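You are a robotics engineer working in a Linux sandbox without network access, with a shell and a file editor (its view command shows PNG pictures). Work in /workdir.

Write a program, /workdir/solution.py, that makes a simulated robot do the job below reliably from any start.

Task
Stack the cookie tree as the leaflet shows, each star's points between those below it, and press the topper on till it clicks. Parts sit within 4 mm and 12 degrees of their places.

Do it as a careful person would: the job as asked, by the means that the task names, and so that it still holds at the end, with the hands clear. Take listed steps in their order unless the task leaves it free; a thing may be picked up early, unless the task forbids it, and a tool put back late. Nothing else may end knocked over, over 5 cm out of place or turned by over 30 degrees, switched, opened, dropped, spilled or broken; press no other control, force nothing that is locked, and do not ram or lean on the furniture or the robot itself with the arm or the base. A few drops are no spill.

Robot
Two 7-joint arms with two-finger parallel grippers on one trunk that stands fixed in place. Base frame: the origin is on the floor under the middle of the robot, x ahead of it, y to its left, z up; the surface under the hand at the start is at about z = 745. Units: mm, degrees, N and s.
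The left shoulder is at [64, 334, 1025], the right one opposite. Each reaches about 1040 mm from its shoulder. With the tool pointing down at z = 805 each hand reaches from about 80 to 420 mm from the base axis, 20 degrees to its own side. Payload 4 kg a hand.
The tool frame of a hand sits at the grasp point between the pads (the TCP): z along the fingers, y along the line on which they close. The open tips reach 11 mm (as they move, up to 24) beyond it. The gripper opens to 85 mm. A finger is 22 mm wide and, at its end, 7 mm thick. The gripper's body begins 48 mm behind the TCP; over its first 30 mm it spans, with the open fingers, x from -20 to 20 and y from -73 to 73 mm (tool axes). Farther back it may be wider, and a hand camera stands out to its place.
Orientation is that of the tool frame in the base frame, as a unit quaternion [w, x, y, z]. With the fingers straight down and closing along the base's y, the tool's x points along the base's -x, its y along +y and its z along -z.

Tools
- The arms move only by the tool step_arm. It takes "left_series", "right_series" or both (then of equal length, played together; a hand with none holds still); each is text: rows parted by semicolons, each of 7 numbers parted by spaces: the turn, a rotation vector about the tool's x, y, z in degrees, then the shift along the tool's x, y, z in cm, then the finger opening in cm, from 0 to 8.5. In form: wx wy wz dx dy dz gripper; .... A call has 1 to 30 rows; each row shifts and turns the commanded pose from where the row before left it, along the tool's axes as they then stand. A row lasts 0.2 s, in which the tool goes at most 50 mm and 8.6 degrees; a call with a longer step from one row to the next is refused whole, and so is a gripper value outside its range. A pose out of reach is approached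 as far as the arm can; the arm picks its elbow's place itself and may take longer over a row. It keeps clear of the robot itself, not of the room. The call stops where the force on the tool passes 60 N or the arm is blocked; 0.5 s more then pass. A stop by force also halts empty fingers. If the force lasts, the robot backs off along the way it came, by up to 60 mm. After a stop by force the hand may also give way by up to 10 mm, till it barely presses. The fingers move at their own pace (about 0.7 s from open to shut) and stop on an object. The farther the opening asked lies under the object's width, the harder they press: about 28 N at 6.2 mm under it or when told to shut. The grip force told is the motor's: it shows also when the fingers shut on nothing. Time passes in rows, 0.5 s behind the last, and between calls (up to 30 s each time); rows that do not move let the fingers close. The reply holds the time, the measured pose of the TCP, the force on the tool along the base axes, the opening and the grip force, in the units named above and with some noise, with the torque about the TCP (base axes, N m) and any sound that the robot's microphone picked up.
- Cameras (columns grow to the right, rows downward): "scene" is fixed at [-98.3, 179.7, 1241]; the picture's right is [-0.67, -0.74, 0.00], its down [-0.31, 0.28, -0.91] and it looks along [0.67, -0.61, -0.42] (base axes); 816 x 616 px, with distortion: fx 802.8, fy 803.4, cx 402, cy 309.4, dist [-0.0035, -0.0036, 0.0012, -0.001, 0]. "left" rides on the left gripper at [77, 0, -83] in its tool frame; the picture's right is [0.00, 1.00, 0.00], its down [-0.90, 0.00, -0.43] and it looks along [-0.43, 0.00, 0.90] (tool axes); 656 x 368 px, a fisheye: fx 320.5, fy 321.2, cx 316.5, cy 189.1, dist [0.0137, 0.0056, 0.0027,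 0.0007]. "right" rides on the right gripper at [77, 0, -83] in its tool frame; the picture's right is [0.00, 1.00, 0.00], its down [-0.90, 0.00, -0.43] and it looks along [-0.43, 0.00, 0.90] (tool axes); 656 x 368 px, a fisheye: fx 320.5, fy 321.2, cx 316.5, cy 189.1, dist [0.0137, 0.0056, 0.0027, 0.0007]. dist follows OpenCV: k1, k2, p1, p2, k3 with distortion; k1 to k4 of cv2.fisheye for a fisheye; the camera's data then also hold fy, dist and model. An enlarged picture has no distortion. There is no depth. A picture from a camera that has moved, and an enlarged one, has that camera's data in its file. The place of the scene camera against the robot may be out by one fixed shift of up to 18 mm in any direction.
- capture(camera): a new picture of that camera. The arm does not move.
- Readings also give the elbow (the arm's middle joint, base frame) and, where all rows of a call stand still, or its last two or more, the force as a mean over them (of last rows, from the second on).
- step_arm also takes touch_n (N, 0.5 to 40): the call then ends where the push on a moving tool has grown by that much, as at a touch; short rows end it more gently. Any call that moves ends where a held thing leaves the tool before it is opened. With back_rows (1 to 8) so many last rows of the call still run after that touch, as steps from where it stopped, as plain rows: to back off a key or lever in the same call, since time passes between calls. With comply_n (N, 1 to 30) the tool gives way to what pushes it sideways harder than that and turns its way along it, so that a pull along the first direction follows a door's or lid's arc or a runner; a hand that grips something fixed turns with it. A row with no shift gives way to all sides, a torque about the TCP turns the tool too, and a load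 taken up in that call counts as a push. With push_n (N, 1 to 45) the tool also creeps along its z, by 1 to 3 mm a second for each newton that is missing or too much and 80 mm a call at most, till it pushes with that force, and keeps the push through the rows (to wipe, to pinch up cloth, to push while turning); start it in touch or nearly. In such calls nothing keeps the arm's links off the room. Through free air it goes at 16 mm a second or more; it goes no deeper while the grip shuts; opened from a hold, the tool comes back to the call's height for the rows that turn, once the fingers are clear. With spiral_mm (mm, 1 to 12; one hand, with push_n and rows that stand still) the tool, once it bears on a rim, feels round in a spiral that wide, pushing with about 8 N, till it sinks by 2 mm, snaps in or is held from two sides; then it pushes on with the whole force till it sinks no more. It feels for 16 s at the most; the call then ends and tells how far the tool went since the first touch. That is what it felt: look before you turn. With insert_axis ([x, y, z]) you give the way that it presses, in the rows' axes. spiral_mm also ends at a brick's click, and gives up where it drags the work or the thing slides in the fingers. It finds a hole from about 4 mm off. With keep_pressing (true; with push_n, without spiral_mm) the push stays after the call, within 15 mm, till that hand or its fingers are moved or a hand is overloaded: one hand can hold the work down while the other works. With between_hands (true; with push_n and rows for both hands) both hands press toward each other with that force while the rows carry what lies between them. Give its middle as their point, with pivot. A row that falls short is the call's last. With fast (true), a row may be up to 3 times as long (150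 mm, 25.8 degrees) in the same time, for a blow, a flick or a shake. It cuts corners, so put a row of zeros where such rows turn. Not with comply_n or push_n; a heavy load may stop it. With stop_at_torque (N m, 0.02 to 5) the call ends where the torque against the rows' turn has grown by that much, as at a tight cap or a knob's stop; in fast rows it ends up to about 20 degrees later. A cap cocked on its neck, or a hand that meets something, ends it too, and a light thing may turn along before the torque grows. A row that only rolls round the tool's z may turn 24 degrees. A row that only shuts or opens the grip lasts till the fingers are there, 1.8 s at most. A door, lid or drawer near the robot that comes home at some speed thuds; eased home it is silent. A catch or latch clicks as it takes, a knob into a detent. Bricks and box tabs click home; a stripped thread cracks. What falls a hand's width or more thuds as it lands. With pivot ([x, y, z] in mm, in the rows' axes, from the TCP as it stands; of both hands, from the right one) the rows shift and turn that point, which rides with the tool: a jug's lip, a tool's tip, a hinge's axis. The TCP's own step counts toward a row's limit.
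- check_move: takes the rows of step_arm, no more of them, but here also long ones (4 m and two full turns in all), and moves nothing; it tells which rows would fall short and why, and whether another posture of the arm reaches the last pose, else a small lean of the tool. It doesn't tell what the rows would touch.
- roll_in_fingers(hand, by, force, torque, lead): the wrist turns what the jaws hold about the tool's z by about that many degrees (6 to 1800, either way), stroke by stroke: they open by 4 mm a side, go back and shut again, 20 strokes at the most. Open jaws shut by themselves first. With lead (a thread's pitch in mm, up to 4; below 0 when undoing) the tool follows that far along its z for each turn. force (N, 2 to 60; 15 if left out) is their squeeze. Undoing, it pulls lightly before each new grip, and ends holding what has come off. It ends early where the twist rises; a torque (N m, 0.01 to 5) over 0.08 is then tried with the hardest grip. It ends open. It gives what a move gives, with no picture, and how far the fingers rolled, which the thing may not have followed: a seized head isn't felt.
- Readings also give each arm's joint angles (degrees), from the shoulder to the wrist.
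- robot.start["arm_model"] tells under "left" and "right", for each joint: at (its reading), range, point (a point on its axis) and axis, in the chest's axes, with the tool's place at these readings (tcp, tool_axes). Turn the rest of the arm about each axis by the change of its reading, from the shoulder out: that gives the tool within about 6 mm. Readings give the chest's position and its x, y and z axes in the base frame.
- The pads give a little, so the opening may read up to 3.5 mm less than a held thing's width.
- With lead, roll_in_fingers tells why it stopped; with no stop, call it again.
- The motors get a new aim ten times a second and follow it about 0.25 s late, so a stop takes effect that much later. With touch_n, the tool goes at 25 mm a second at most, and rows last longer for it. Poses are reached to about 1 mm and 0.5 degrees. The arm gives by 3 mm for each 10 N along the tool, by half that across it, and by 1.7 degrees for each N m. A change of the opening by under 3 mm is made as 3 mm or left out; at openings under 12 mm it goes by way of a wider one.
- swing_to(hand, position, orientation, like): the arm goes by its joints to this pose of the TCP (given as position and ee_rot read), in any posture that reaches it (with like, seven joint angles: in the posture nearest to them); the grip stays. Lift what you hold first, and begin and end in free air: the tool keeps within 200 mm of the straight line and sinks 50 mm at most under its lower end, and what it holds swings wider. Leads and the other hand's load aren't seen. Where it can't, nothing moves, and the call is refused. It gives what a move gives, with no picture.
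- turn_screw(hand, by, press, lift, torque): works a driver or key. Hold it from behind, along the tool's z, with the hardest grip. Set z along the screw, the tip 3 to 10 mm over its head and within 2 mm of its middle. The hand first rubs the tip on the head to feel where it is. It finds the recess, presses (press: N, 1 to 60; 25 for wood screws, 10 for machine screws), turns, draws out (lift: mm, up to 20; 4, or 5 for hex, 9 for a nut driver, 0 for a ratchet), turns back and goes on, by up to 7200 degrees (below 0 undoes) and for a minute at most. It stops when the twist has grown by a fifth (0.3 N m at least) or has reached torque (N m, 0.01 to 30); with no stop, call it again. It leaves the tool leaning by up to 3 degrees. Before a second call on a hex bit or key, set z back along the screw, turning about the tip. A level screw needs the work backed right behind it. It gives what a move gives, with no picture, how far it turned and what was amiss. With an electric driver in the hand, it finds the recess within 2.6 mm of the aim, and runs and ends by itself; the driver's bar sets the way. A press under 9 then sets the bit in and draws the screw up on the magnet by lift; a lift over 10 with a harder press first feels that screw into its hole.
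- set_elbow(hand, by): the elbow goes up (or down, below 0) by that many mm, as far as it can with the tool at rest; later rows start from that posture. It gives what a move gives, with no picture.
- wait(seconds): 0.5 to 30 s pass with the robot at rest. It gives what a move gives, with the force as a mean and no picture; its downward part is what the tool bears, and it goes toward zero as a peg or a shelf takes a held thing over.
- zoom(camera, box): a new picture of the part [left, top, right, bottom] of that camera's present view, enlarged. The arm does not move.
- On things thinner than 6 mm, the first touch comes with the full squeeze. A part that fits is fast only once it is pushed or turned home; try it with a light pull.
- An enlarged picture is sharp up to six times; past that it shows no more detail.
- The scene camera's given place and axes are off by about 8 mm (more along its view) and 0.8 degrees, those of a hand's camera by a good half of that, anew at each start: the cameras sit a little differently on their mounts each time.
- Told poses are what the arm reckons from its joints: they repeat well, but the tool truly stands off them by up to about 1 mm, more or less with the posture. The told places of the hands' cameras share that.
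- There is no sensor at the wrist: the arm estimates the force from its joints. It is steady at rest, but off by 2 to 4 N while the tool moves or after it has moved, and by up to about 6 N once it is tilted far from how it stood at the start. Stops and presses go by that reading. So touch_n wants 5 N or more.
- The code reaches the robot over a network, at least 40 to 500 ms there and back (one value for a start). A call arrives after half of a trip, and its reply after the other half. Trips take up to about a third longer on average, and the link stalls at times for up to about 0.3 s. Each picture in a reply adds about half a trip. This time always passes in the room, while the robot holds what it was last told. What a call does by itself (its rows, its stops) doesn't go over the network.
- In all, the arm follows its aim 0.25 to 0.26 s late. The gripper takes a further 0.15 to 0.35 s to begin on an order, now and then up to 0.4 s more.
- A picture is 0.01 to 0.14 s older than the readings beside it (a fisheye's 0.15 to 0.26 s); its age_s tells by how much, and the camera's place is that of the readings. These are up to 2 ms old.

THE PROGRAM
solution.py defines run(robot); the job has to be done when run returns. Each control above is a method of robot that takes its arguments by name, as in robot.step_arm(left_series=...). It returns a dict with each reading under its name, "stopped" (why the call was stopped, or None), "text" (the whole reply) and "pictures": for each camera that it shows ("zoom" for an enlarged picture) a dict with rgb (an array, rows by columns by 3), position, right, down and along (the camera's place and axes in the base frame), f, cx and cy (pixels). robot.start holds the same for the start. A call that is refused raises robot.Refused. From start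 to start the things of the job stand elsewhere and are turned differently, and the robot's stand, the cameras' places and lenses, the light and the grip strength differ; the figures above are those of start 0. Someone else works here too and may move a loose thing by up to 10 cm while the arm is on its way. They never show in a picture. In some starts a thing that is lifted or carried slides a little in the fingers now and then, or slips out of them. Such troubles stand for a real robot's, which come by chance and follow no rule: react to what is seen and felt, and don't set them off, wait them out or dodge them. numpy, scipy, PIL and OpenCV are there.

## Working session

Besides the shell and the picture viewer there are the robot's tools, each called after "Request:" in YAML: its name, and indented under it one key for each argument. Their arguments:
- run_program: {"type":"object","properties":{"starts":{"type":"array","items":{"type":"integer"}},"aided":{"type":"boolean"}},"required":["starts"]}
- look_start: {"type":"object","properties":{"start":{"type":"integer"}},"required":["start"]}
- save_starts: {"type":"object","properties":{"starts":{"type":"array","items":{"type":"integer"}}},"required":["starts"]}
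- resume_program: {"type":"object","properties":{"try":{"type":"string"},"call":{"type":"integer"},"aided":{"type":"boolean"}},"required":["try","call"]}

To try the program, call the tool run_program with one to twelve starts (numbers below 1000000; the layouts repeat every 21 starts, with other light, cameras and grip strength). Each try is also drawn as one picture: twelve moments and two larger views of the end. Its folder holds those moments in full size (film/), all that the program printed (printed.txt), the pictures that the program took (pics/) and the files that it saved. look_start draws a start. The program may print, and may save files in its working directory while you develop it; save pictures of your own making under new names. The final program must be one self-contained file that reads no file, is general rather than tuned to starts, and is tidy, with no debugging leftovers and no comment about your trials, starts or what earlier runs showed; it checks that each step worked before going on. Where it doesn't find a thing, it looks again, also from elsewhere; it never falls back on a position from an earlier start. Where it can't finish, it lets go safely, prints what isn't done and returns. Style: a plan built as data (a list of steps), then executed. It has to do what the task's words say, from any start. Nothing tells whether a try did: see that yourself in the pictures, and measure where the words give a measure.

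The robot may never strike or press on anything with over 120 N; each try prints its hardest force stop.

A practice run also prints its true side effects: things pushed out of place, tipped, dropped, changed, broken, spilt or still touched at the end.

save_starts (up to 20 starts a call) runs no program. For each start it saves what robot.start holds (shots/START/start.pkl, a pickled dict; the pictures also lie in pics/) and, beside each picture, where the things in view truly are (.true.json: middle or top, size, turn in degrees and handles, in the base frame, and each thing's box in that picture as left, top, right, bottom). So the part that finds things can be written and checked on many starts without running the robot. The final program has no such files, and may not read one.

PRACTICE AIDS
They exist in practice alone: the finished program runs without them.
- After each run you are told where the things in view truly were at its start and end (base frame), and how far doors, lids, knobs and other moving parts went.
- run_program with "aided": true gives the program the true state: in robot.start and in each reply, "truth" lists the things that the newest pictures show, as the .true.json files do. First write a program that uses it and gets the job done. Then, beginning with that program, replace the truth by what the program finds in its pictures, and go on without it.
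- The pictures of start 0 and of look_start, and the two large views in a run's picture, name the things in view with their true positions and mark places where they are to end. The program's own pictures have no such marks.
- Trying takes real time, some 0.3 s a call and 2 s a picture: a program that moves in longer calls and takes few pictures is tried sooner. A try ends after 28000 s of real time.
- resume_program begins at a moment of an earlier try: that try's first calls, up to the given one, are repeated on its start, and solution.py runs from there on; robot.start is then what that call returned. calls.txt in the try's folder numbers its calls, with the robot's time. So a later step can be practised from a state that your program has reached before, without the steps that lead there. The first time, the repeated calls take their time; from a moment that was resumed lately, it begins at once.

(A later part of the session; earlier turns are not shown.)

```bash
cd /workdir; cat src/f_scene.py
```

```text
# ---------------------------------------------------------------- what stands where, and room for the hand

SAFE_HEIGHT, HOVER = TIP_HEIGHT + 20, 80
MARGINS = {12: 0, 7: 1, 4: 2.5, 2: 5}


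class Relief:
    """The height of what stands on each square mm of the table, everything widened by a margin."""
    CORNER, SIZE = np.array([0, -1400]), np.array([1200, 1900])

    def __init__(self, solids, margin):
        self.heights = np.full(self.SIZE[::-1], TABLE, np.float32)
        for solid in sorted(solids, key=lambda solid: solid[:, 2].max()):
            hull, top = cv2.convexHull(self.cells(solid)), float(solid[:, 2].max())
            cv2.fillConvexPoly(self.heights, hull, top)
            cv2.polylines(self.heights, [hull], True, top, 2 * margin)

    def cells(self, points):
        return (points[:, :2] - self.CORNER).round().clip(0, self.SIZE - 1).astype(np.int32)

    def under(self, points):
        columns, rows = self.cells(points).T
        return self.heights[rows, columns]

    def room(self, points):
        """How far the points could sink before one of them touches something."""
        return (points[:, 2] - self.under(points)).min()

    def hides(self, point, eye):
        return self.room(point + unit(eye - point) * np.arange(0, length(eye - point), 2)[:, None]) < 0


class Scene:
    """The fixtures, the parts stacked so far and the loose parts, as they were last seen."""

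    def __init__(self):
        self.tip = self.leaflet = None
        self.boards, self.risers, self.loose, self.tree = [], [], [], []

    @property
    def stacked_height(self):
        return sum(part.kind.height for part in self.tree)

    def seat(self, kind, yaw):
        """Where a part of this kind comes to lie as the next one on the dowel."""
        return upright(self.tip + UP * (self.stacked_height + kind.foot - DOWEL_LENGTH), yaw)

    def seat_yaws(self, kind):
        """Stars go between the points below. For the others this puts the fingers where there is room."""
        stars = [yaw_of(part.frame) for part in self.tree if part.kind.radius > MINT.radius]
        if not stars:
            first = yaw_of(self.leaflet) + 90
        elif kind is TOPPER:
            first = stars[0]
        else:
            first = stars[-1] + (0 if kind is MINT else 30)
        return first + np.arange(0, 360, 60)

    def missing(self, kinds):
        """Those of the kinds of which a part is neither on the tree nor known to lie about."""
        known = [part.kind for part in self.tree + self.loose]
        return [kind for kind in kinds if known.count(kind) < STACK.count(kind)]

    def add(self, part):
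        """Notes a loose part, and the riser that it must lie on if it is a star clear of its board."""
        if all(apart(part.frame, other.frame) > 11 for other in self.loose + self.tree):
            gap = part.bottom - self.relief(1).under(part.middle[None])[0]
            if part.kind in STARS and lean(part.frame) < 1 and abs(gap - RISER_HEIGHT) < 3:
                self.risers.append(np.append(part.frame[:2, 3], TABLE + 2 * BOARD_HALF[2]))
            if -3 < gap < 0:
                part.frame = shifted(part.frame, UP * -gap)
            self.loose.append(part)

    def move_tree(self, tip):
        for part in self.tree:
            part.frame = shifted(part.frame, tip - self.tip)
        self.tip = tip

    def solids(self, without=None):
        """All that is known to be on the table, but for the boards."""
        solids = [solid for part in self.tree + self.loose if part is not without for solid in part.solids]
        solids += [RISER + foot for foot in self.risers]
        if self.tip is not None:
            solids += [solid + self.tip for solid in STAND_SOLIDS] + [placed(self.leaflet, strip) for strip in LEAFLET_STRIPS]
        return solids

    def relief(self, margin, without=None):
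        return Relief([placed(board, BOARD.solids[0]) for board in self.boards] + self.solids(without), margin)

    def free_spots(self, radius):
        """Points of the table and the boards with level ground and nothing standing on it within the radius."""
        bare, wide = self.relief(1), self.relief(int(radius) + 20)
        spots = grid(range(380, 700, 30), range(-880, -100, 30), [0])
        spots[:, 2] = [bare.under(spot + circle(.6 * radius + 8, 0, 12)).min() for spot in spots]
        return spots[wide.under(spots) < np.minimum(spots[:, 2] + 1, TABLE + 12)]


class Planner:
    """Rates poses of the hand by the room around it and by the strain on the arm."""

    def __init__(self, scene, without=None):
        self.scene, self.reliefs = scene, {margin: scene.relief(margin, without) for margin in MARGINS}

    def cost(self, hand, grip):
        """Infinite unless the hand can come down to this pose from above and work its fingers there."""
        if hand[2, 2] > -.3:
            return np.inf
        top = lifted(shifted(hand, UP * HOVER), SAFE_HEIGHT + 50)
        effort, roll = max(strain(hand), strain(top)), posture(hand).roll
        if effort > MOST_STRAIN or abs(posture(top).roll - roll) > 75:
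            return np.inf
        points = placed(hand, hand_points(grip.width, grip.width + FINGER_GAP))
        crowding = next((cost for margin, cost in MARGINS.items() if self.reliefs[margin].room(points) > .7), np.inf)
        return crowding + 3 * effort + 20 * (effort > 1) + abs(wrap(roll + 120)) / 100

    def placings(self, kind, grip, held):
        """Cost and seat of each way to put the part, held so, on the tree; the best first."""
        seats = [self.scene.seat(kind, yaw) for yaw in self.scene.seat_yaws(kind) if grip.stacks]
        rated = [(self.cost(seat @ inverse(held), grip), seat) for seat in seats]
        return sorted([option for option in rated if option[0] < np.inf], key=lambda option: option[0])


def laying(hold):
    """The poses of the hand that lay the held part on the origin, the right way up.

    Where the wrist cannot tilt that far, the part is stood on its edge and laid over, swivelling in the fingers.
    """
    axis = hold.frame[:3, 2]
    levels = wrap(np.degrees(np.arctan2(-axis[0], -axis[2])) + np.array([0, 180 * (hold.kind is MINT)]))
    tilt, level = min(zip(levels.clip(-70, 40), levels), key=lambda pair: abs(pair[0] - pair[1]))
    hand, width = pose(axes=pointing(0, tilt)), hold.grip.width
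    points, lowest = placed(hand, hold.points), placed(hand, hand_points(width, width + FINGER_GAP))[:, 2].min()
    edge, pads = points[points[:, 2].argmin()], placed(hand, UP * (finger_reach(width) - 4))
    foot = edge + turn(Y * (tilt - level)) @ (points.mean(0) - edge)
    foot[2] = min(edge[2] + .5, lowest - 1)
    first, *arc = [shifted(hand, turn(Y * angle) @ (pads - edge) + edge - pads - foot) for angle in np.linspace(0, tilt - level, 15)]
    return [first] + [step for step in arc if step[2, 3] + lowest > 3]


def grasps(scene, kind, eye, tried):
    """The ways (part, its frame as the grip needs it, grip) to take a part of this kind; the best first.

    The camera, at `eye` on the hand, should see the part, and the hand should not come as it did in `tried`.
    """
    planner, options = Planner(scene), []
    costs = [min([cost for cost, _ in planner.placings(kind, grip, inverse(grip.hand))], default=50)
             for grip in kind.grips]
    for part in [part for part in scene.loose if part.kind is kind]:
        planner, itself = Planner(scene, without=part), Relief(part.solids, 1)
        sights = part.middle + circle(kind.radius / 2, 5, 4)
        for frame in [part.frame @ symmetry for symmetry in kind.turns]:
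            for grip, placing in zip(kind.grips, costs):
                hand = frame @ grip.hand
                cost = planner.cost(hand, grip)
                if cost < np.inf and itself.room(placed(hand, hand_points(grip.width + FINGER_GAP))) > 0:
                    hidden = sum(planner.reliefs[2].hides(point, placed(hand, eye)) for point in sights)
                    again = sum(apart(hand, old) < 25 and abs(swing_between(old, hand)) < 45 for old in tried)
                    options.append((cost + grip.cost + placing + 3 * hidden + 20 * again, part, frame, grip))
    return [option[1:] for option in sorted(options, key=lambda option: option[0])]
```

```bash
cd /workdir; cat src/g_job.py; cat dev/hooks.py
```

```text
# ---------------------------------------------------------------- the job

PARKED = pose((350, 330, 1100), pointing(0, 0))
SURVEY = [pose(position, pointing(azimuth, tilt)) for position, azimuth, tilt in (
    ((370, -450, 1020), 5, 0), ((370, -790, 1020), 0, 0), ((580, -760, 1040), 0, 18),
    ((610, -450, 1040), 10, 15), ((590, -110, 1040), 35, 15), ((380, -120, 1020), 50, 0))]
CALIBRATION = [(40, (0, 0, 130)), (40, (10, 55, 70)), (40, (10, -55, 70)), (40, (50, 0, 70)),
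               (130, (20, 0, 80)), (220, (20, 0, 80))]
SEARCHES = [(STARS, green_spots), ([TOPPER], gold_spots), *[([kind], odd_spots) for kind in (MINT, *STARS)]]


class Job:
    def __init__(self, robot):
        self.left, self.arm = Arm(robot, 'left'), Arm(robot, 'right')
        self.camera, self.scene = Camera(self.arm), Scene()
        self.hold = self.overview = None
        self.surveys, self.tried, self.clicked = 0, [], False

    # ---- getting about

    def body(self):
        """Points of the hand and of what it holds, in the tool frame."""
        return np.vstack([hand_points(self.arm.grip), *(self.hold.solids if self.hold else [])])

    def route(self, goal):
        """The ways up, across and down to the goal; with a detour if the wrist needs one.

        The way across leads above the dowel. Far out it is only as high as the arm gets, or as the things below need.
        """
        start, relief, body = self.arm.aim, self.scene.relief(15), self.body()
        near = apart(start, goal) < 130 and abs(swing_between(start, goal)) < 15
        stride, twist = (25, 6) if self.hold else (40, 8)
        for knots in ([start, goal], [start, eased(start), eased(goal), goal]):
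            steps = through([lifted(knot, TABLE if near else SAFE_HEIGHT + 20) for knot in knots], stride, twist)
            floors = maximum_filter1d([step[2, 3] - relief.room(placed(step, body)) + 10 for step in steps], 3)
            droop = max(step[2, 3] - placed(step, body)[:, 2].min() for step in steps)
            height = max(floors.max(), droop + (TABLE if near else SAFE_HEIGHT))
            steps = [raised(lifted(step, height), floor) for step, floor in zip(steps, floors)]
            if near or max(map(strain, steps)) <= max(1, strain(steps[0]), strain(steps[-1])):
                break
        across = [step for leg in zip(steps, steps[1:]) for step in way(*leg, stride=1.2 * stride, twist=twist + .5)]
        return way(start, steps[0], stride=stride), across, way(steps[-1], goal)

    def travel(self, goal):
        up, across, _ = self.route(goal)
        self.arm.move(*up, up[-1], *across)
        if apart(across[-1], goal) > .5 and self.arm.feel(goal, stride=20):
            raise Trouble('something was in the way of the hand')

    def can_reach(self, goal):
        return self.arm.reaches([step for leg in self.route(goal) for step in leg])

    def rise(self):
        lowest = placed(self.arm.aim, self.body())[:, 2].min()
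        self.arm.follow(way(self.arm.aim, shifted(self.arm.aim, UP * max(0, SAFE_HEIGHT + 20 - lowest)), stride=12))

    def park_left_arm(self):
        above = raised(self.left.aim, 1060)
        self.left.move(*way(self.left.aim, above), *way(above, PARKED))

    # ---- finding the things

    def survey(self):
        """Wide pictures of the whole table, each time from slightly other places; they show the fixtures."""
        offset = heading(130 * self.surveys) * min(self.surveys, 1) * 25
        self.surveys += 1
        views = []
        for hand in SURVEY:
            self.travel(shifted(hand, offset))
            views.append(self.camera.capture())
        self.find_fixtures(views)
        return views

    def find_fixtures(self, views):
        scene = self.scene
        stand, leaflet = find_stand(views, scene.tip if scene.tree else None), find_leaflet(views)
        if scene.tip is None and min(stand.support, leaflet.support) < .25:
            raise Trouble('the stand or the leaflet was not found')
        if leaflet.support >= .25:
            scene.leaflet = leaflet.frame
        if stand.support >= .25 and not (scene.tree and apart(stand.frame, pose(scene.tip)) < 12):
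            scene.move_tree(stand.frame[:3, 3])
        scene.boards = [board.frame for board in find_boards(views) if board.support > .25]

    def calibrate_camera(self):
        """Looks at the giant star from six sides to learn how the camera sits on the hand.

        That takes the star to lie on its riser. If it does not, the dowel's height shows by how much.
        """
        views, giant = self.survey(), STARS[0]
        spots = green_spots(views, self.scene.solids(), giant.radius)
        if not spots:
            raise Trouble('no star was found')
        middle, close_ups = spots[0] - UP * 11, []
        self.scene.loose = [Part(giant, pose(middle))]
        for azimuth, offset in CALIBRATION:
            azimuth += bearing(middle - SHOULDER)
            hand = pose(placed(upright(middle + UP * 5, azimuth), offset), pointing(azimuth, 0))
            self.travel(shifted(hand, UP * max(0, 15 - self.scene.relief(30).room(placed(hand, self.body())))))
            close_ups.append(self.camera.zoom(middle + circle(giant.radius, 11, 12), 18))
        self.scene.loose = []
        rough = locate(giant.shape, [shifted(rest, middle) for rest in giant.rests], close_ups[:1], 25).frame
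        correction = calibrate(giant.shape, upright([*rough[:2, 3], middle[2]], yaw_of(rough)), close_ups)
        if correction is None:
            raise Trouble('the pictures of the giant star do not agree')
        self.correct_camera(correction, views)
        error = self.sight_dowel(self.vantage(self.scene.tip))[0][2] - TIP_HEIGHT
        if abs(error) > 2.5:
            self.correct_camera(shifted(correction, self.camera.told_mount[2, :3] * error), views)

    def correct_camera(self, correction, views):
        self.camera.correction, self.overview = correction, views
        for view in views:
            view.camera = view.told @ correction
        self.find_fixtures(views)

    def vantage(self, point):
        """A pose of the hand above everything that shows the point well; after each survey another one."""
        relief, body, options = self.scene.relief(45), self.body(), []
        for azimuth, tilt in grid(range(20, 350, 25), (0, 15, 30)):
            hand = self.camera.facing(point, pointing(azimuth + bearing(point - SHOULDER), tilt), 100)
            sight = placed(hand, self.camera.eye) - point
            hand = shifted(hand, sight * max(.9, (SAFE_HEIGHT + 1 - placed(hand, body)[:, 2].min()) / sight[2]))
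            eye = placed(hand, self.camera.eye)
            effort = max(strain(shifted(hand, hand[:3, 1] * side)) for side in (-35, 35))
            if effort < 1 and relief.room(placed(hand, body)) > 15:
                hidden = relief.hides(point + unit(eye - point) * 70, eye)
                novelty = np.cos(np.radians(azimuth - 110 * self.surveys)) * (self.surveys > 1)
                options.append((effort + tilt / 18 + abs(swing_between(self.arm.aim, hand)) / 150 + 5 * hidden - novelty, hand))
        return min(options, key=lambda option: option[0], default=(0, None))[1]

    def pair_of_views(self, hand, points, margin):
        """Enlarged pictures of the points from both sides of this pose of the hand."""
        if hand is None:
            raise Trouble('the camera cannot get there')
        views = []
        for place in sorted((shifted(hand, hand[:3, 1] * side) for side in (-35, 35)), key=lambda place: apart(place, self.arm.aim)):
            self.travel(place)
            views.append(self.camera.zoom(points, margin))
        return views

    def inspect(self, ground, kinds):
        """Looks closely at a spot, and gives the part that lies on it if it is of one of the kinds."""
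        size = max(kind.radius for kind in kinds)
        hand = self.vantage(ground + UP * size / 2)
        if hand is None:
            return None
        return identify(kinds, ground, self.pair_of_views(hand, ground + lathed((size, 0), (size / 2, 1.6 * size)), 22))

    def map_table(self):
        """Finds all loose parts. Those that still show where they were need no second look."""
        scene, views = self.scene, self.overview or self.survey()
        known, scene.loose, self.overview = scene.loose, [], None
        for kinds, spots_in in SEARCHES:
            if not scene.missing(kinds):
                continue
            spots, misses_left = spots_in(views, scene.solids(), max(kind.radius for kind in kinds))[:15], 4
            for part in known:
                if part.kind in scene.missing(kinds) and any(length((part.middle - spot)[:2]) < 14 for spot in spots):
                    scene.add(part)
            for spot in spots:
                taken = any(length((part.middle - spot)[:2]) < part.kind.radius + 5 for part in scene.loose)
                if scene.missing(kinds) and misses_left and not taken:
                    part = self.inspect(np.append(spot[:2], scene.relief(1).under(spot[None])), scene.missing(kinds))
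                    misses_left -= part is None
                    if part:
                        scene.add(part)

    def find_parts(self):
        for _ in range(2):
            if self.scene.missing(STACK):
                self.map_table()

    def find_again(self, level):
        """Looks for the part of this level on the dowel, where it may have slid down, and then on the table."""
        scene, kind = self.scene, STACK[level]
        seat = scene.seat(kind, 0)
        part = self.inspect(seat[:3, 3] - UP * kind.foot, [kind]) if scene.missing([kind]) else None
        if part is None or apart(part.frame, seat) > 5 or lean(part.frame) > 8:
            self.map_table()
        elif kind is MINT or self.clicked or kind in STARS and abs(wrap(yaw_of(part.frame) - scene.seat_yaws(kind)[0], 60)) < 5:
            scene.tree.append(Part(kind, scene.seat(kind, yaw_of(part.frame))))
        else:
            scene.loose.append(part)

    def look_at(self, kind, frame, margin):
        return self.camera.zoom(Part(kind, frame).points, margin)

    def follow_up(self, kind, frame, views, reach):
        """The pose of a part that the newest of the views must show near `frame`."""
        shape = kind.seen_as(frame, *[view.eye for view in views])
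        fit = refine(shape, slide(shape, frame, views[-1], reach).frame, views, [2, 2, 1.5, 2, 2, 4], reaches=FAR)
        if fit.support < (CLEAR_SIGHT if shape is kind.shape else FAIR_SIGHT):
            raise Trouble(f'the {kind.name} is not where it was')
        return settled(shape, fit, views).frame

    def sight_dowel(self, hand):
        """The dowel's tip as seen from beside this pose of the hand, and the line of sight to it."""
        tip, shown = self.scene.tip, min(40, DOWEL_LENGTH - self.scene.stacked_height - 4)
        views = self.pair_of_views(hand, tip - np.outer([0, shown], UP), 16)
        guesses = [pose(tip + offset) for offset in sorted(grid(*[range(-16, 17, 4)] * 2, [0]), key=length)]
        fit = locate(Dowel(shown), guesses, views, 3, tilt=0)
        if fit.support < CLEAR_SIGHT:
            raise Trouble('the dowel is not where it was')
        return fit.frame[:3, 3], fit.frame[:3, 3] - (views[0].eye + views[1].eye) / 2

    def find_dowel(self, hand):
        tip, sight = self.sight_dowel(hand)
        if abs(tip[2] - TIP_HEIGHT) > 4:
            raise Trouble('the tip of the dowel was not found')
        self.scene.move_tree(tip + sight / sight[2] * (TIP_HEIGHT - tip[2]) / 2)

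    # ---- taking a part

    def choose_grasp(self, kind):
        for part, frame, grip in grasps(self.scene, kind, self.camera.eye, self.tried)[:12]:
            self.tried.append(frame @ grip.hand)
            if self.can_reach(frame @ grip.hand):
                return part, frame, grip
        raise Trouble(f'no {kind.name} was found that the hand can take')

    def pick(self, kind):
        part, frame, grip = self.choose_grasp(kind)
        self.arm.grip = grip.width + FINGER_GAP
        hand, relief = frame @ grip.hand, self.scene.relief(15)
        self.scene.loose.remove(part)
        self.travel(max((shifted(hand, UP * HOVER + hand[:3, 1] * side) for side in (-30, 30, 0)),
                        key=lambda place: min(relief.room(placed(place, self.body())), 20) - strain(place) + apart(place, hand)))
        views = [self.look_at(kind, frame, 14)]
        frame = self.follow_up(kind, frame, views, 10)
        self.arm.glide(shifted(frame @ grip.hand, UP * HOVER))
        if self.arm.feel(shifted(frame @ grip.hand, UP * 6), force=6):
            raise Trouble(f'the hand met something on its way to the {kind.name}')
        views.append(self.look_at(kind, frame, 8))
        frame = self.follow_up(kind, frame, views, 4)
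        self.arm.feel(frame @ grip.hand, force=6, stride=3)
        self.arm.set_grip(grip.width - grip.squeeze)
        self.hold = Hold(kind, inverse(self.arm.hand) @ frame, grip)
        self.gauge(frame)
        self.arm.glide(shifted(self.arm.aim, UP * 20), stride=7)
        self.check_hold()
        self.tried = []

    def gauge(self, frame):
        """Learns how the grip deforms the part, while it still lies where it was measured."""
        hold, view = self.hold, self.look_at(self.hold.kind, frame, 8)
        spread = [.3, 1, .3, .5, .5, 2] if lean(frame) < 1 else [.7, 1, .7, 3, 3, 3]
        fit = refine(hold.kind.seen_as(frame, view.eye), frame, [view], spread, view.hand[:3, :3], (3, *FAR), give=(3, 3, 4))
        if fit.support > FAIR_SIGHT:
            hold.frame, hold.stretch = inverse(view.hand) @ fit.frame, fit.stretch

    def lost_hold(self):
        return abs(self.arm.opening - self.hold.grip.width) > 4.5

    def check_hold(self):
        """Measures how the part sits in the fingers now, and gives its pose."""
        hold, kind = self.hold, self.hold.kind
        if self.lost_hold():
            raise Trouble(f'the {kind.name} is not in the fingers')
        view = self.look_at(kind, self.arm.hand @ hold.frame, 12)
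        expected = view.hand @ hold.frame

        def fitted(guess, spread, reaches):
            shape = kind.seen_as(guess, view.eye)
            return refine(shape, guess, [view], spread, view.hand[:3, :3], reaches, hold.stretch, (0, 0, 0))

        fit = fitted(expected, [1, 1, 1, 1, 1.5, 1], NEAR)
        if fit.support < .68:
            pads = view.hand @ pose(UP * (finger_reach(hold.grip.width) - 8))
            pivoted = [pads @ pose(axes=turn(Y * angle)) @ inverse(pads) @ expected for angle in range(-50, 51, 5)]
            slid = [slide(kind.seen_as(guess, view.eye), guess, view, 10, level=False) for guess in pivoted]
            other = best(fitted(guess.frame, [3, 2, 3, 2, 6, 2], FAR) for guess in sorted(slid, key=lambda fit: fit.support)[-5:])
            fit = other if other.support > fit.support + .15 else fit
        if fit.support < FAIR_SIGHT:
            raise Trouble(f'the {kind.name} has moved too far in the fingers')
< truncated lines 276-283 >
...     """The hand's pose that holds the part in line with its seat, its underside so high above the tip."""
        position = self.scene.tip + UP * (height + self.hold.kind.foot)
        return pose(position, seat[:3, :3]) @ inverse(self.hold.frame)

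    def lookout(self, seat):
        """The pose over the seat from which the dowel is measured."""
        low = self.over(seat, 20)
        return lifted(low, low[2, 3] + 40)

    def height_of(self, frame):
        return frame[2, 3] - self.hold.kind.foot - self.scene.tip[2]

    def put_on_dowel(self, lower):
        """Lines the part up over the dowel and has it lowered, afresh if it shifts or catches. Gives its seat."""
        hold = self.hold
        for _ in range(4):
            placings = Planner(self.scene).placings(hold.kind, hold.grip, hold.frame)
            seat = next((seat for _, seat in placings if self.can_reach(self.lookout(seat))), None)
            if seat is None or hold.kind.seen_as(hold.frame, self.camera.eye) is not hold.kind.shape:
                raise Trouble(f'the {hold.kind.name} cannot go on the dowel as it is held')
            self.find_dowel(self.lookout(seat))
            if self.line_up(seat) and lower(seat):
                return seat
            self.rise()
            self.check_hold()
        raise Trouble(f'the {hold.kind.name} does not go down the dowel')

    def line_up(self, seat):
        """Brings the part to just above the tip, and tells whether there is still room for the hand below."""
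        self.check_hold()
        self.arm.glide(self.over(seat, 18))
        self.arm.home_in(self.over(seat, 10))
        self.check_hold()
        self.arm.home_in(self.over(seat, 3))
        return Planner(self.scene).cost(seat @ inverse(self.hold.frame), self.hold.grip) < np.inf

    def thread(self, seat):
        """Lowers the part down the dowel in stages, and tells whether it got to its seat."""
        bottom = self.scene.stacked_height + .5 - DOWEL_LENGTH
        for height in [*np.linspace(-13, bottom, int((-13 - bottom) / 60) + 2), bottom]:
            self.arm.feel(self.over(seat, height), force=6, stride=4)
            now = self.check_hold()
            if self.height_of(now) < bottom + 2 and lean(now) < 8:
                return True
            if self.height_of(now) > -10 or lean(now) > 6:
                return False
        return False

    def press_home(self, seat):
        """Presses the topper on, and tells whether it clicked or, failing that, withstands a light pull."""
        self.arm.sounds = ''
        self.arm.feel(self.over(seat, -16), force=6, stride=2)
        now = self.check_hold()
        if self.height_of(now) > -9 or lean(now) > 6:
            return False
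        for force in (24, 32):
            if not self.clicked:
                self.arm.press(force)
                self.clicked = 'snap' in self.arm.sounds or 'click' in self.arm.sounds
        self.clicked = self.clicked or self.arm.feel(shifted(self.arm.aim, UP * 5), force=5, stride=1)
        return self.clicked

    def release(self):
        self.arm.set_grip(max(self.hold.grip.width, self.arm.opening) + FINGER_GAP)
        self.hold = None
        self.arm.glide(shifted(self.arm.aim, UP * 12 - self.arm.aim[:3, 2] * 25), stride=10)

    def confirm_seated(self, kind, yaw):
        seat = self.scene.seat(kind, yaw)
        view = self.look_at(kind, seat, 10)
        fit = refine(kind.shape, slide(kind.shape, seat, view, 3).frame, [view], [1, 1, 1, 1, 1, 5])
        askew = kind in STARS and abs(wrap(yaw_of(fit.frame) - yaw)) > 5
        if fit.support < FAIR_SIGHT or apart(fit.frame, seat) > 4 or lean(fit.frame) > 6 or askew:
            raise Trouble(f'the {kind.name} is not on its seat')
        self.scene.tree.append(Part(kind, self.scene.seat(kind, yaw_of(fit.frame))))

    def stack(self, level):
        kind = STACK[level]
        if len(self.scene.tree) == level:
            self.pick(kind)
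            seat = self.put_on_dowel(self.press_home if kind is TOPPER else self.thread)
            self.release()
            self.confirm_seated(kind, yaw_of(seat))

    # ---- after trouble

    def set_down(self):
        """Lays what the hand holds on a free and level patch."""
        hold, scene, options = self.hold, self.scene, []
        planner, path = Planner(scene), laying(hold)
        for spot in scene.free_spots(hold.kind.radius):
            for azimuth in range(0, 360, 30):
                hands = [upright(spot, azimuth) @ step for step in path]
                cost = planner.cost(hands[0], hold.grip) + planner.cost(hands[-1], hold.grip)
                options.append((cost + abs(length(spot - SHOULDER) - 550) / 30, hands))
        options.sort(key=lambda option: option[0])
        hands = next((hands for cost, hands in options[:12] if cost < np.inf and self.can_reach(hands[0])), None)
        if hands is None:
            raise Trouble(f'there is no room to lay the {hold.kind.name} down')
        self.travel(shifted(hands[0], UP * 30))
        self.arm.feel(hands[0], force=6, stride=4)
        self.arm.follow([shifted(self.arm.aim, (hand - hands[0])[:3, 3]) for hand in hands], touch_n=12)
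        self.release()

    def free_hand(self):
        """Brings the hand, empty and open, above everything."""
        if self.hold and (self.clicked or self.lost_hold()):
            self.release()
        self.rise()
        if self.hold:
            self.set_down()
            self.rise()
        self.arm.set_grip(WIDE_OPEN)

    def clear_hands(self):
        self.free_hand()
        self.travel(SURVEY[0])


# ---------------------------------------------------------------- the plan

Step = namedtuple('Step', 'what action arguments before_retry', defaults=[(), None])

PLAN = [
    Step('park the left arm', Job.park_left_arm),
    Step('calibrate the camera', Job.calibrate_camera),
    Step('find the parts', Job.find_parts),
    *[Step(f'put on part {level + 1}, the {kind.name}', Job.stack, (level,), Job.find_again) for level, kind in enumerate(STACK)],
    Step('clear the hands', Job.clear_hands),
]
TRIES = 8


def carry_out(job, step, troubles):
    for attempt in range(TRIES):
        try:
            if attempt:
                job.free_hand()
                if step.before_retry:
                    step.before_retry(job, *step.arguments)
            step.action(job, *step.arguments)
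            return True
        except troubles as trouble:
            print(f'{step.what}: {trouble}')
    return False


def run(robot):
    job, troubles = Job(robot), (Trouble, robot.Refused)
    for number, step in enumerate(PLAN):
        if not carry_out(job, step, troubles):
            carry_out(job, PLAN[-1], troubles)
            print('Not done:', '; '.join(step.what for step in PLAN[number:-1]))
            return
    print('The cookie tree is done.')


# ======== dev hooks
import sys, os, time, pickle, traceback
np.set_printoptions(precision=1, suppress=True, linewidth=220)
_S = dict(t=0, n=0, pic=0, truth=None, call=0)
def _log(*a): print(f"[{_S['t']:6.1f} c{_S['call']}]", *a, file=_S['f'], flush=True)
def _fr(f): return None if f is None else f"{f[:3,3]} y{yaw_of(f):.1f} l{lean(f):.1f}"
def _draw(view, shape, frame, tag):
    im = view.colour[..., ::-1].astype(np.uint8).copy()
    if frame is not None:
        for p in visible_outline(shape, frame, view)[1]: cv2.circle(im, tuple(np.round(p * 16).astype(int)), 16, (255, 255, 0), -1, cv2.LINE_AA, 4)
    cv2.putText(im, tag, (4, im.shape[0] - 8), 0, .8, (255, 255, 255), 2)
    cv2.imwrite(f'o{view.index:03d}.jpg', im)
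class _Robot:
    def __init__(s, r): s.r = r; s.start = r.start; s.Refused = r.Refused
    def __getattr__(s, name):
        def call(**k):
            r = getattr(s.r, name)(**k); _S['call'] += 1
            _S['t'] = r.get('time_s', _S['t']); _S['truth'] = r.get('truth') or _S['truth']
            if name == 'check_move':
                if 'short' in r['text']: _log('  check_move', r['text'][:300])
            elif 'right_position' in r:
                o = {a: b for a, b in k.items() if 'series' not in a}
                _log('   .', name, sum(v.count(';') + 1 for a, v in k.items() if 'series' in a), o or '', r['right_position'], 'F', r['right_wrist_force'], 'op', r['right_opening'], r['right_grip_force'], 'q', [round(q) for q in r['right_joint angles']], r.get('heard') or '', 'STOP ' + r['stopped'] if r['stopped'] else '')
            return r
        return call
def _wrap(owner, name, after=None, before=None):
    f = globals()[name] if owner is None else getattr(owner, name)
    def g(*a, **k):
        if before: before(*a, **k)
        r = f(*a, **k)
        if after: after(r, *a, **k)
        return r
    if owner is None: globals()[name] = g
    else: setattr(owner, name, g)
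def _true(frame, name=''):
    T = [t for t in _S['truth'] or [] if name in t['name'] and 'board' not in t['name']]
    if not T or frame is None: return ''
    t = min(T, key=lambda t: length(frame[:3, 3] - t['centre'])); return f"| {t['name'][:9]} {t['centre']} y{t['yaw']} t{t['tilt']}"
def _side(r, j, seat):
    rb = j.arm.robot; P = rb.start['pictures']['scene']; px = Lens(P, Camera.told(P)).project(j.scene.tip - UP * 10)
    p = rb.zoom(camera='scene', box=[int(px[0] - 85), int(px[1] - 64), int(px[0] + 85), int(px[1] + 64)]); _S['pic'] += 1
    _S['side'].append((_S['pic'], KINDS.index(j.hold.kind), j.arm.hand @ j.hold.frame, j.hold.stretch, j.scene.tip, j.arm.hand, j.scene.stacked_height))
class _Abort(Exception): pass
def _count(s, m):
    _S['n'] += 1
    if _S['n'] > _S.get('max', 6) or os.path.exists('/workdir/STOP'): raise _Abort()
def _view(v, cam, pic):
    _S['pic'] += 1; v.index = _S['pic']; _S['views'].append((v.index, v.hand, cam.correction, cam.arm.opening, _S['truth']))
def _refine(fit, shape, guess, views, *a, **k):
    for v in views:
        if fit.support >= getattr(v, 'bestsup', (0, None))[0] - .1 or v.bestsup[1] != [w.index for w in views]:
            v.bestsup = fit.support, [w.index for w in views]; _S['pend'][v.index] = (v, shape, fit)
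    _S['last'] = fit; _S.setdefault('fits', []).append(fit)
    if len(_S['fits']) == 1: _S['guess0'] = guess
def _flush():
    for i, (v, shape, fit) in _S['pend'].items(): _draw(v, shape, fit.frame @ deformation(fit.stretch), f'{i} {fit.support:.2f}')
    _S['pend'] = {}
_wrap(Camera, 'view', _view); _wrap(None, 'refine', _refine); _wrap(Arm, 'follow', before=lambda *a, **k: _flush())
_wrap(None, 'candidates', lambda r, sh, g, views, *a, **k: _log('  locate', type(sh).__name__, [v.index for v in views], [round(float(f.support), 2) for f in r], _fr(best(r).frame)))
_wrap(None, 'calibrate', lambda r, *a: _log('calibration', None if r is None else (r[:3, 3], turn_vector(r[:3, :3]))))
_wrap(None, 'find_stand', lambda r, *a: _log('stand', f'{r.support:.2f}', _fr(r.frame)))
_wrap(None, 'find_leaflet', lambda r, *a: _log('leaflet', f'{r.support:.2f}', _fr(r.frame)))
_wrap(None, 'find_boards', lambda r, *a: _log('boards', [(round(float(b.support), 2), _fr(b.frame)) for b in r]))
_wrap(None, 'grasps', lambda r, sc, kind, *a: _log('grasps', kind.name, len(r), r and (_fr(r[0][1]), 'hand', _fr(r[0][1] @ r[0][2].hand), 'cost', r[0][2].cost)))
_wrap(Job, 'inspect', lambda r, j, p, kinds: _log('inspect', p, r and (r.kind.name, _fr(r.frame)), r and _true(r.frame)))
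_wrap(Job, 'follow_up', lambda r, j, kind, fr, views, reach: _log('follow_up', [v.index for v in views], f"{_S['last'].support:.2f}", _fr(r), 'moved', (r - fr)[:3, 3], _true(r)))
def _hold(w, j):
    d = j.hold.frame @ inverse(_S['held'])
    f0 = _S['fits'][0]; _log('hold', _S['pic'], [round(float(f.support), 2) for f in _S['fits']], 'local', (f0.frame - _S['guess0'])[:3, 3] @ turn(UP * yaw_of(j.arm.hand)), *(['CHANGE', (j.hold.frame - _S['held'])[:3, 3], turn_vector(d[:3, :3])] if j.hold.frame is not _S['held'] else []), 'tip', w[:3, 3] - j.scene.tip, f'y{yaw_of(w):.1f} l{lean(w):.1f}', _true(w))
_wrap(Job, 'check_hold', _hold, lambda j: _S.update(held=j.hold.frame, fits=[]))
_wrap(Job, 'gauge', lambda r, j, f: _log('gauge', _S['pic'], f"{_S['last'].support:.2f}", np.array(_S['last'].stretch), (_S['last'].frame - f)[:3, 3], 'vs plan', (j.hold.frame - inverse(j.hold.grip.hand))[:3, 3]))
_wrap(Arm, 'home_in', lambda r, a, g: _log('  home_in', placed(a.hand, [-25, 0, 40]) - placed(g, [-25, 0, 40])))
_wrap(Job, 'set_down', before=lambda j: _log('SET DOWN'))
_wrap(Job, 'sight_dowel', lambda r, j, h: _log('dowel', r[0], 'was', j.scene.tip, 'hand', _fr(h), _true(pose(j.scene.tip), 'marble')))
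_wrap(Job, 'confirm_seated', lambda r, j, kind, yaw: _log('SEATED', kind.name, _S['pic'], f"{_S['last'].support:.2f}", (_S['last'].frame - j.scene.tree[-1].frame)[:3, 3], f"dyaw {wrap(yaw_of(_S['last'].frame) - yaw):.1f}", _true(_S['last'].frame)))
_wrap(None, 'carry_out', before=lambda j, s, t: _log('=====', s.what, f"(real {time.time() - _S['t0']:.0f})"))
_wrap(Trouble, '__init__', before=lambda s, m: _log('TROUBLE', m, 'pic', _S['pic'], 'last fit', _S.get('last') and (round(float(_S['last'].support), 2), _fr(_S['last'].frame))))
_wrap(Trouble, '__init__', after=lambda r, s, m: _count(s, m))
KINDS = STARS + [MINT, TOPPER]
def _save(j, step, t):
    sc = j.scene; P = lambda L: [(KINDS.index(p.kind), p.frame) for p in L]
    pickle.dump(dict(what=step.what, tip=sc.tip, leaflet=sc.leaflet, boards=sc.boards, risers=sc.risers, loose=P(sc.loose), tree=P(sc.tree), corr=j.camera.correction, tm=j.camera.told_mount, count=j.camera.count, aim=j.arm.aim, grip=j.arm.grip, surveys=j.surveys), open(f"state{_S['call']:03d}.pkl", 'wb'))
def _load(robot, f):
    d = pickle.load(open(f, 'rb')); j = Job.__new__(Job)
    j.left = j.arm = Arm(robot, 'right'); j.camera = Camera.__new__(Camera); j.scene = sc = Scene(); j.hold = j.overview = None; j.clicked = False; j.tried = []; j.surveys = d['surveys']
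    c = j.camera; c.arm, c.correction, c.told_mount, c.count = j.arm, d['corr'], d['tm'], d['count']; c.picture = robot.capture(camera='right')['pictures']['right']; _S['pic'] += 1
    j.arm.aim, j.arm.grip = d['aim'], d['grip']; P = lambda L: [Part(KINDS[k], f) for k, f in L]
    sc.tip, sc.leaflet, sc.boards, sc.risers, sc.loose, sc.tree = d['tip'], d['leaflet'], d['boards'], d['risers'], P(d['loose']), P(d['tree'])
    return j, [s.what for s in PLAN].index(d['what'])
_wrap(None, 'carry_out', before=_save)
_run = run
def run(robot):
    _S.update(f=open('log.txt', 'w'), t0=time.time(), views=[], pend={}, side=[])
    if robot.start.get('time_s', 1) > 0 or 'left_position' not in robot.start:
        st = dict(robot.wait(seconds=.5)); st['pictures'] = {c: robot.capture(camera=c)['pictures'][c] for c in ('right', 'left', 'scene')}; robot.start = st
    try: _run(_Robot(robot))
    except _Abort: _log('ABORT')
    except Exception: _log(traceback.format_exc()); raise
    finally: _flush(); pickle.dump(_S['views'], open('views.pkl', 'wb')); pickle.dump(_S['side'], open('side.pkl', 'wb'))
```

```bash
cd /workdir; rm -f STOP; ./build.sh; sed -n 270,290p src/g_job.py; sed -n 282,325p src/b_shapes.py; free -m
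```

```text
1760 solution.py
            pivoted = [pads @ pose(axes=turn(Y * angle)) @ inverse(pads) @ expected for angle in range(-50, 51, 5)]
            slid = [slide(kind.seen_as(guess, view.eye), guess, view, 10, level=False) for guess in pivoted]
            other = best(fitted(guess.frame, [3, 2, 3, 2, 6, 2], FAR) for guess in sorted(slid, key=lambda fit: fit.support)[-5:])
            fit = other if other.support > fit.support + .15 else fit
        if fit.support < FAIR_SIGHT:
            raise Trouble(f'the {kind.name} has moved too far in the fingers')
        if apart(fit.frame, expected) > 1.2 or lean(inverse(expected) @ fit.frame) > 2:
            hold.frame = inverse(view.hand) @ fit.frame
        return view.hand @ hold.frame

    # ---- putting it on the tree

    def over(self, seat, height):
        """The hand's pose that holds the part in line with its seat, its underside so high above the tip."""
        position = self.scene.tip + UP * (height + self.hold.kind.foot)
        return pose(position, seat[:3, :3]) @ inverse(self.hold.frame)

    def lookout(self, seat):
        """The pose over the seat from which the dowel is measured."""
        low = self.over(seat, 20)
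        return lifted(low, low[2, 3] + 40)

    The further grips take one that has fallen, to lay it down afresh.
    """
    apex, notch, pearls, width = .989 * radius - .42, .466 * radius - .24, .7085 * radius + 2.82, radius + 2.6
    body, flip = Cookie(radius), pose(UP * Cookie.THICKNESS, turn(X * 180))
    tips, between = (-.866 * radius, 0, 5.5), upright((0, 0, 0), 30)
    grips = [Grip(between @ pinch(tips, 20, width, (6.07, 2.05)), width, 7, 0)]
    grips += [Grip(side @ between @ pinch(tips, tilt, width, inset), width, 7, cost, stacks=False)
              for side, cost in ((np.eye(4), 1), (flip, 0))
              for tilt, inset in ((40, (4, 2)), (47, (3.5, 2)), (70, (8, 5)), (90, (11, 7)))]
    attitudes = np.vstack([grid([0], [0], range(0, 60, 6)), grid(range(0, 360, 60), [14], range(0, 60, 10)),
                           grid(range(0, 360, 30), [28], range(0, 60, 10)), grid(range(0, 360, 20), [45, 62, 76], [30]),
                           grid(range(0, 180, 12), [90], [30])])
    return Kind(f'{name} star', Icing(apex, notch, pearls), body, radius, 0, 10.8,
                rests=[upright((0, 0, 0), yaw) for yaw in range(0, 60, 6)],
                falls=[laid(body, turn(UP * yaw) @ turn(Y * (tilt + over)) @ turn(UP * spin))
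                       for yaw, tilt, spin in attitudes for over in (0, 180)],
                turns=[upright((0, 0, 0), yaw) for yaw in range(0, 360, 60)], grips=grips + mirrored(grips[:3]))


def mint_kind():
    """A mint is held across its middle, with the hand leaning back from the dowel."""
    def grips(*tilts):
        return [Grip(pinch(((2.2 - (6 - lift) * np.cos(np.radians(tilt))) / np.sin(np.radians(tilt)), 0, lift - 6), tilt, 25),
                     25, 8, abs(tilt - 38) / 8 + 2 * (lift > 2)) for tilt in tilts for lift in (1.5, 3.5)]

    shape = Mint()
    leaning = [pose(UP * 12, turn(UP * yaw) @ turn(Y * tilt)) for tilt in (30, 48, 68) for yaw in range(0, 360, 24)]
    standing = [pose(UP * 12.5, turn(UP * yaw) @ turn(Y * 90)) for yaw in range(0, 180, 18)]
    return Kind('mint', shape, shape, 12.5, 6, 12, rests=[pose(UP * 6), *leaning, *standing], falls=[],
                turns=[pose(axes=turn(X * flip) @ turn(UP * yaw)) for flip in (0, 180) for yaw in range(0, 360, 5)],
                grips=grips(22, 30, 38, 44, 50, 62, 75, 90) + mirrored(grips(38, 50, 62)))


def topper_kind():
    """The topper is held from above by the flat faces of its star.

    The further grips, on the faces or the side points, take one that is far out or has fallen, to stand it up afresh.
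    """
    shape, across = topper_shape(), upright((0, 0, 0), 90)
    grips = [Grip(pinch((-11, 0, 24), 0, 10), 10, 8, 0), Grip(pinch(UP * 34, 32, 10, (11, 6)), 10, 8, 0, stacks=False)]
    grips += [Grip(across @ pinch(UP * 37.6, tilt, 39, inset), 39, 7, cost, stacks=False)
              for tilt, inset, cost in ((35, (11, 7), 2), (-62, (4, 2), 0), (-90, (11, 2.5), 2), (90, (11, 2.5), 8),
                                        (-132, (18, 2), 10), (132, (4, 2), 10))]
               total        used        free      shared  buff/cache   available
Mem:            3984         368        3516          13         332        3616
Swap:              0           0           0
```

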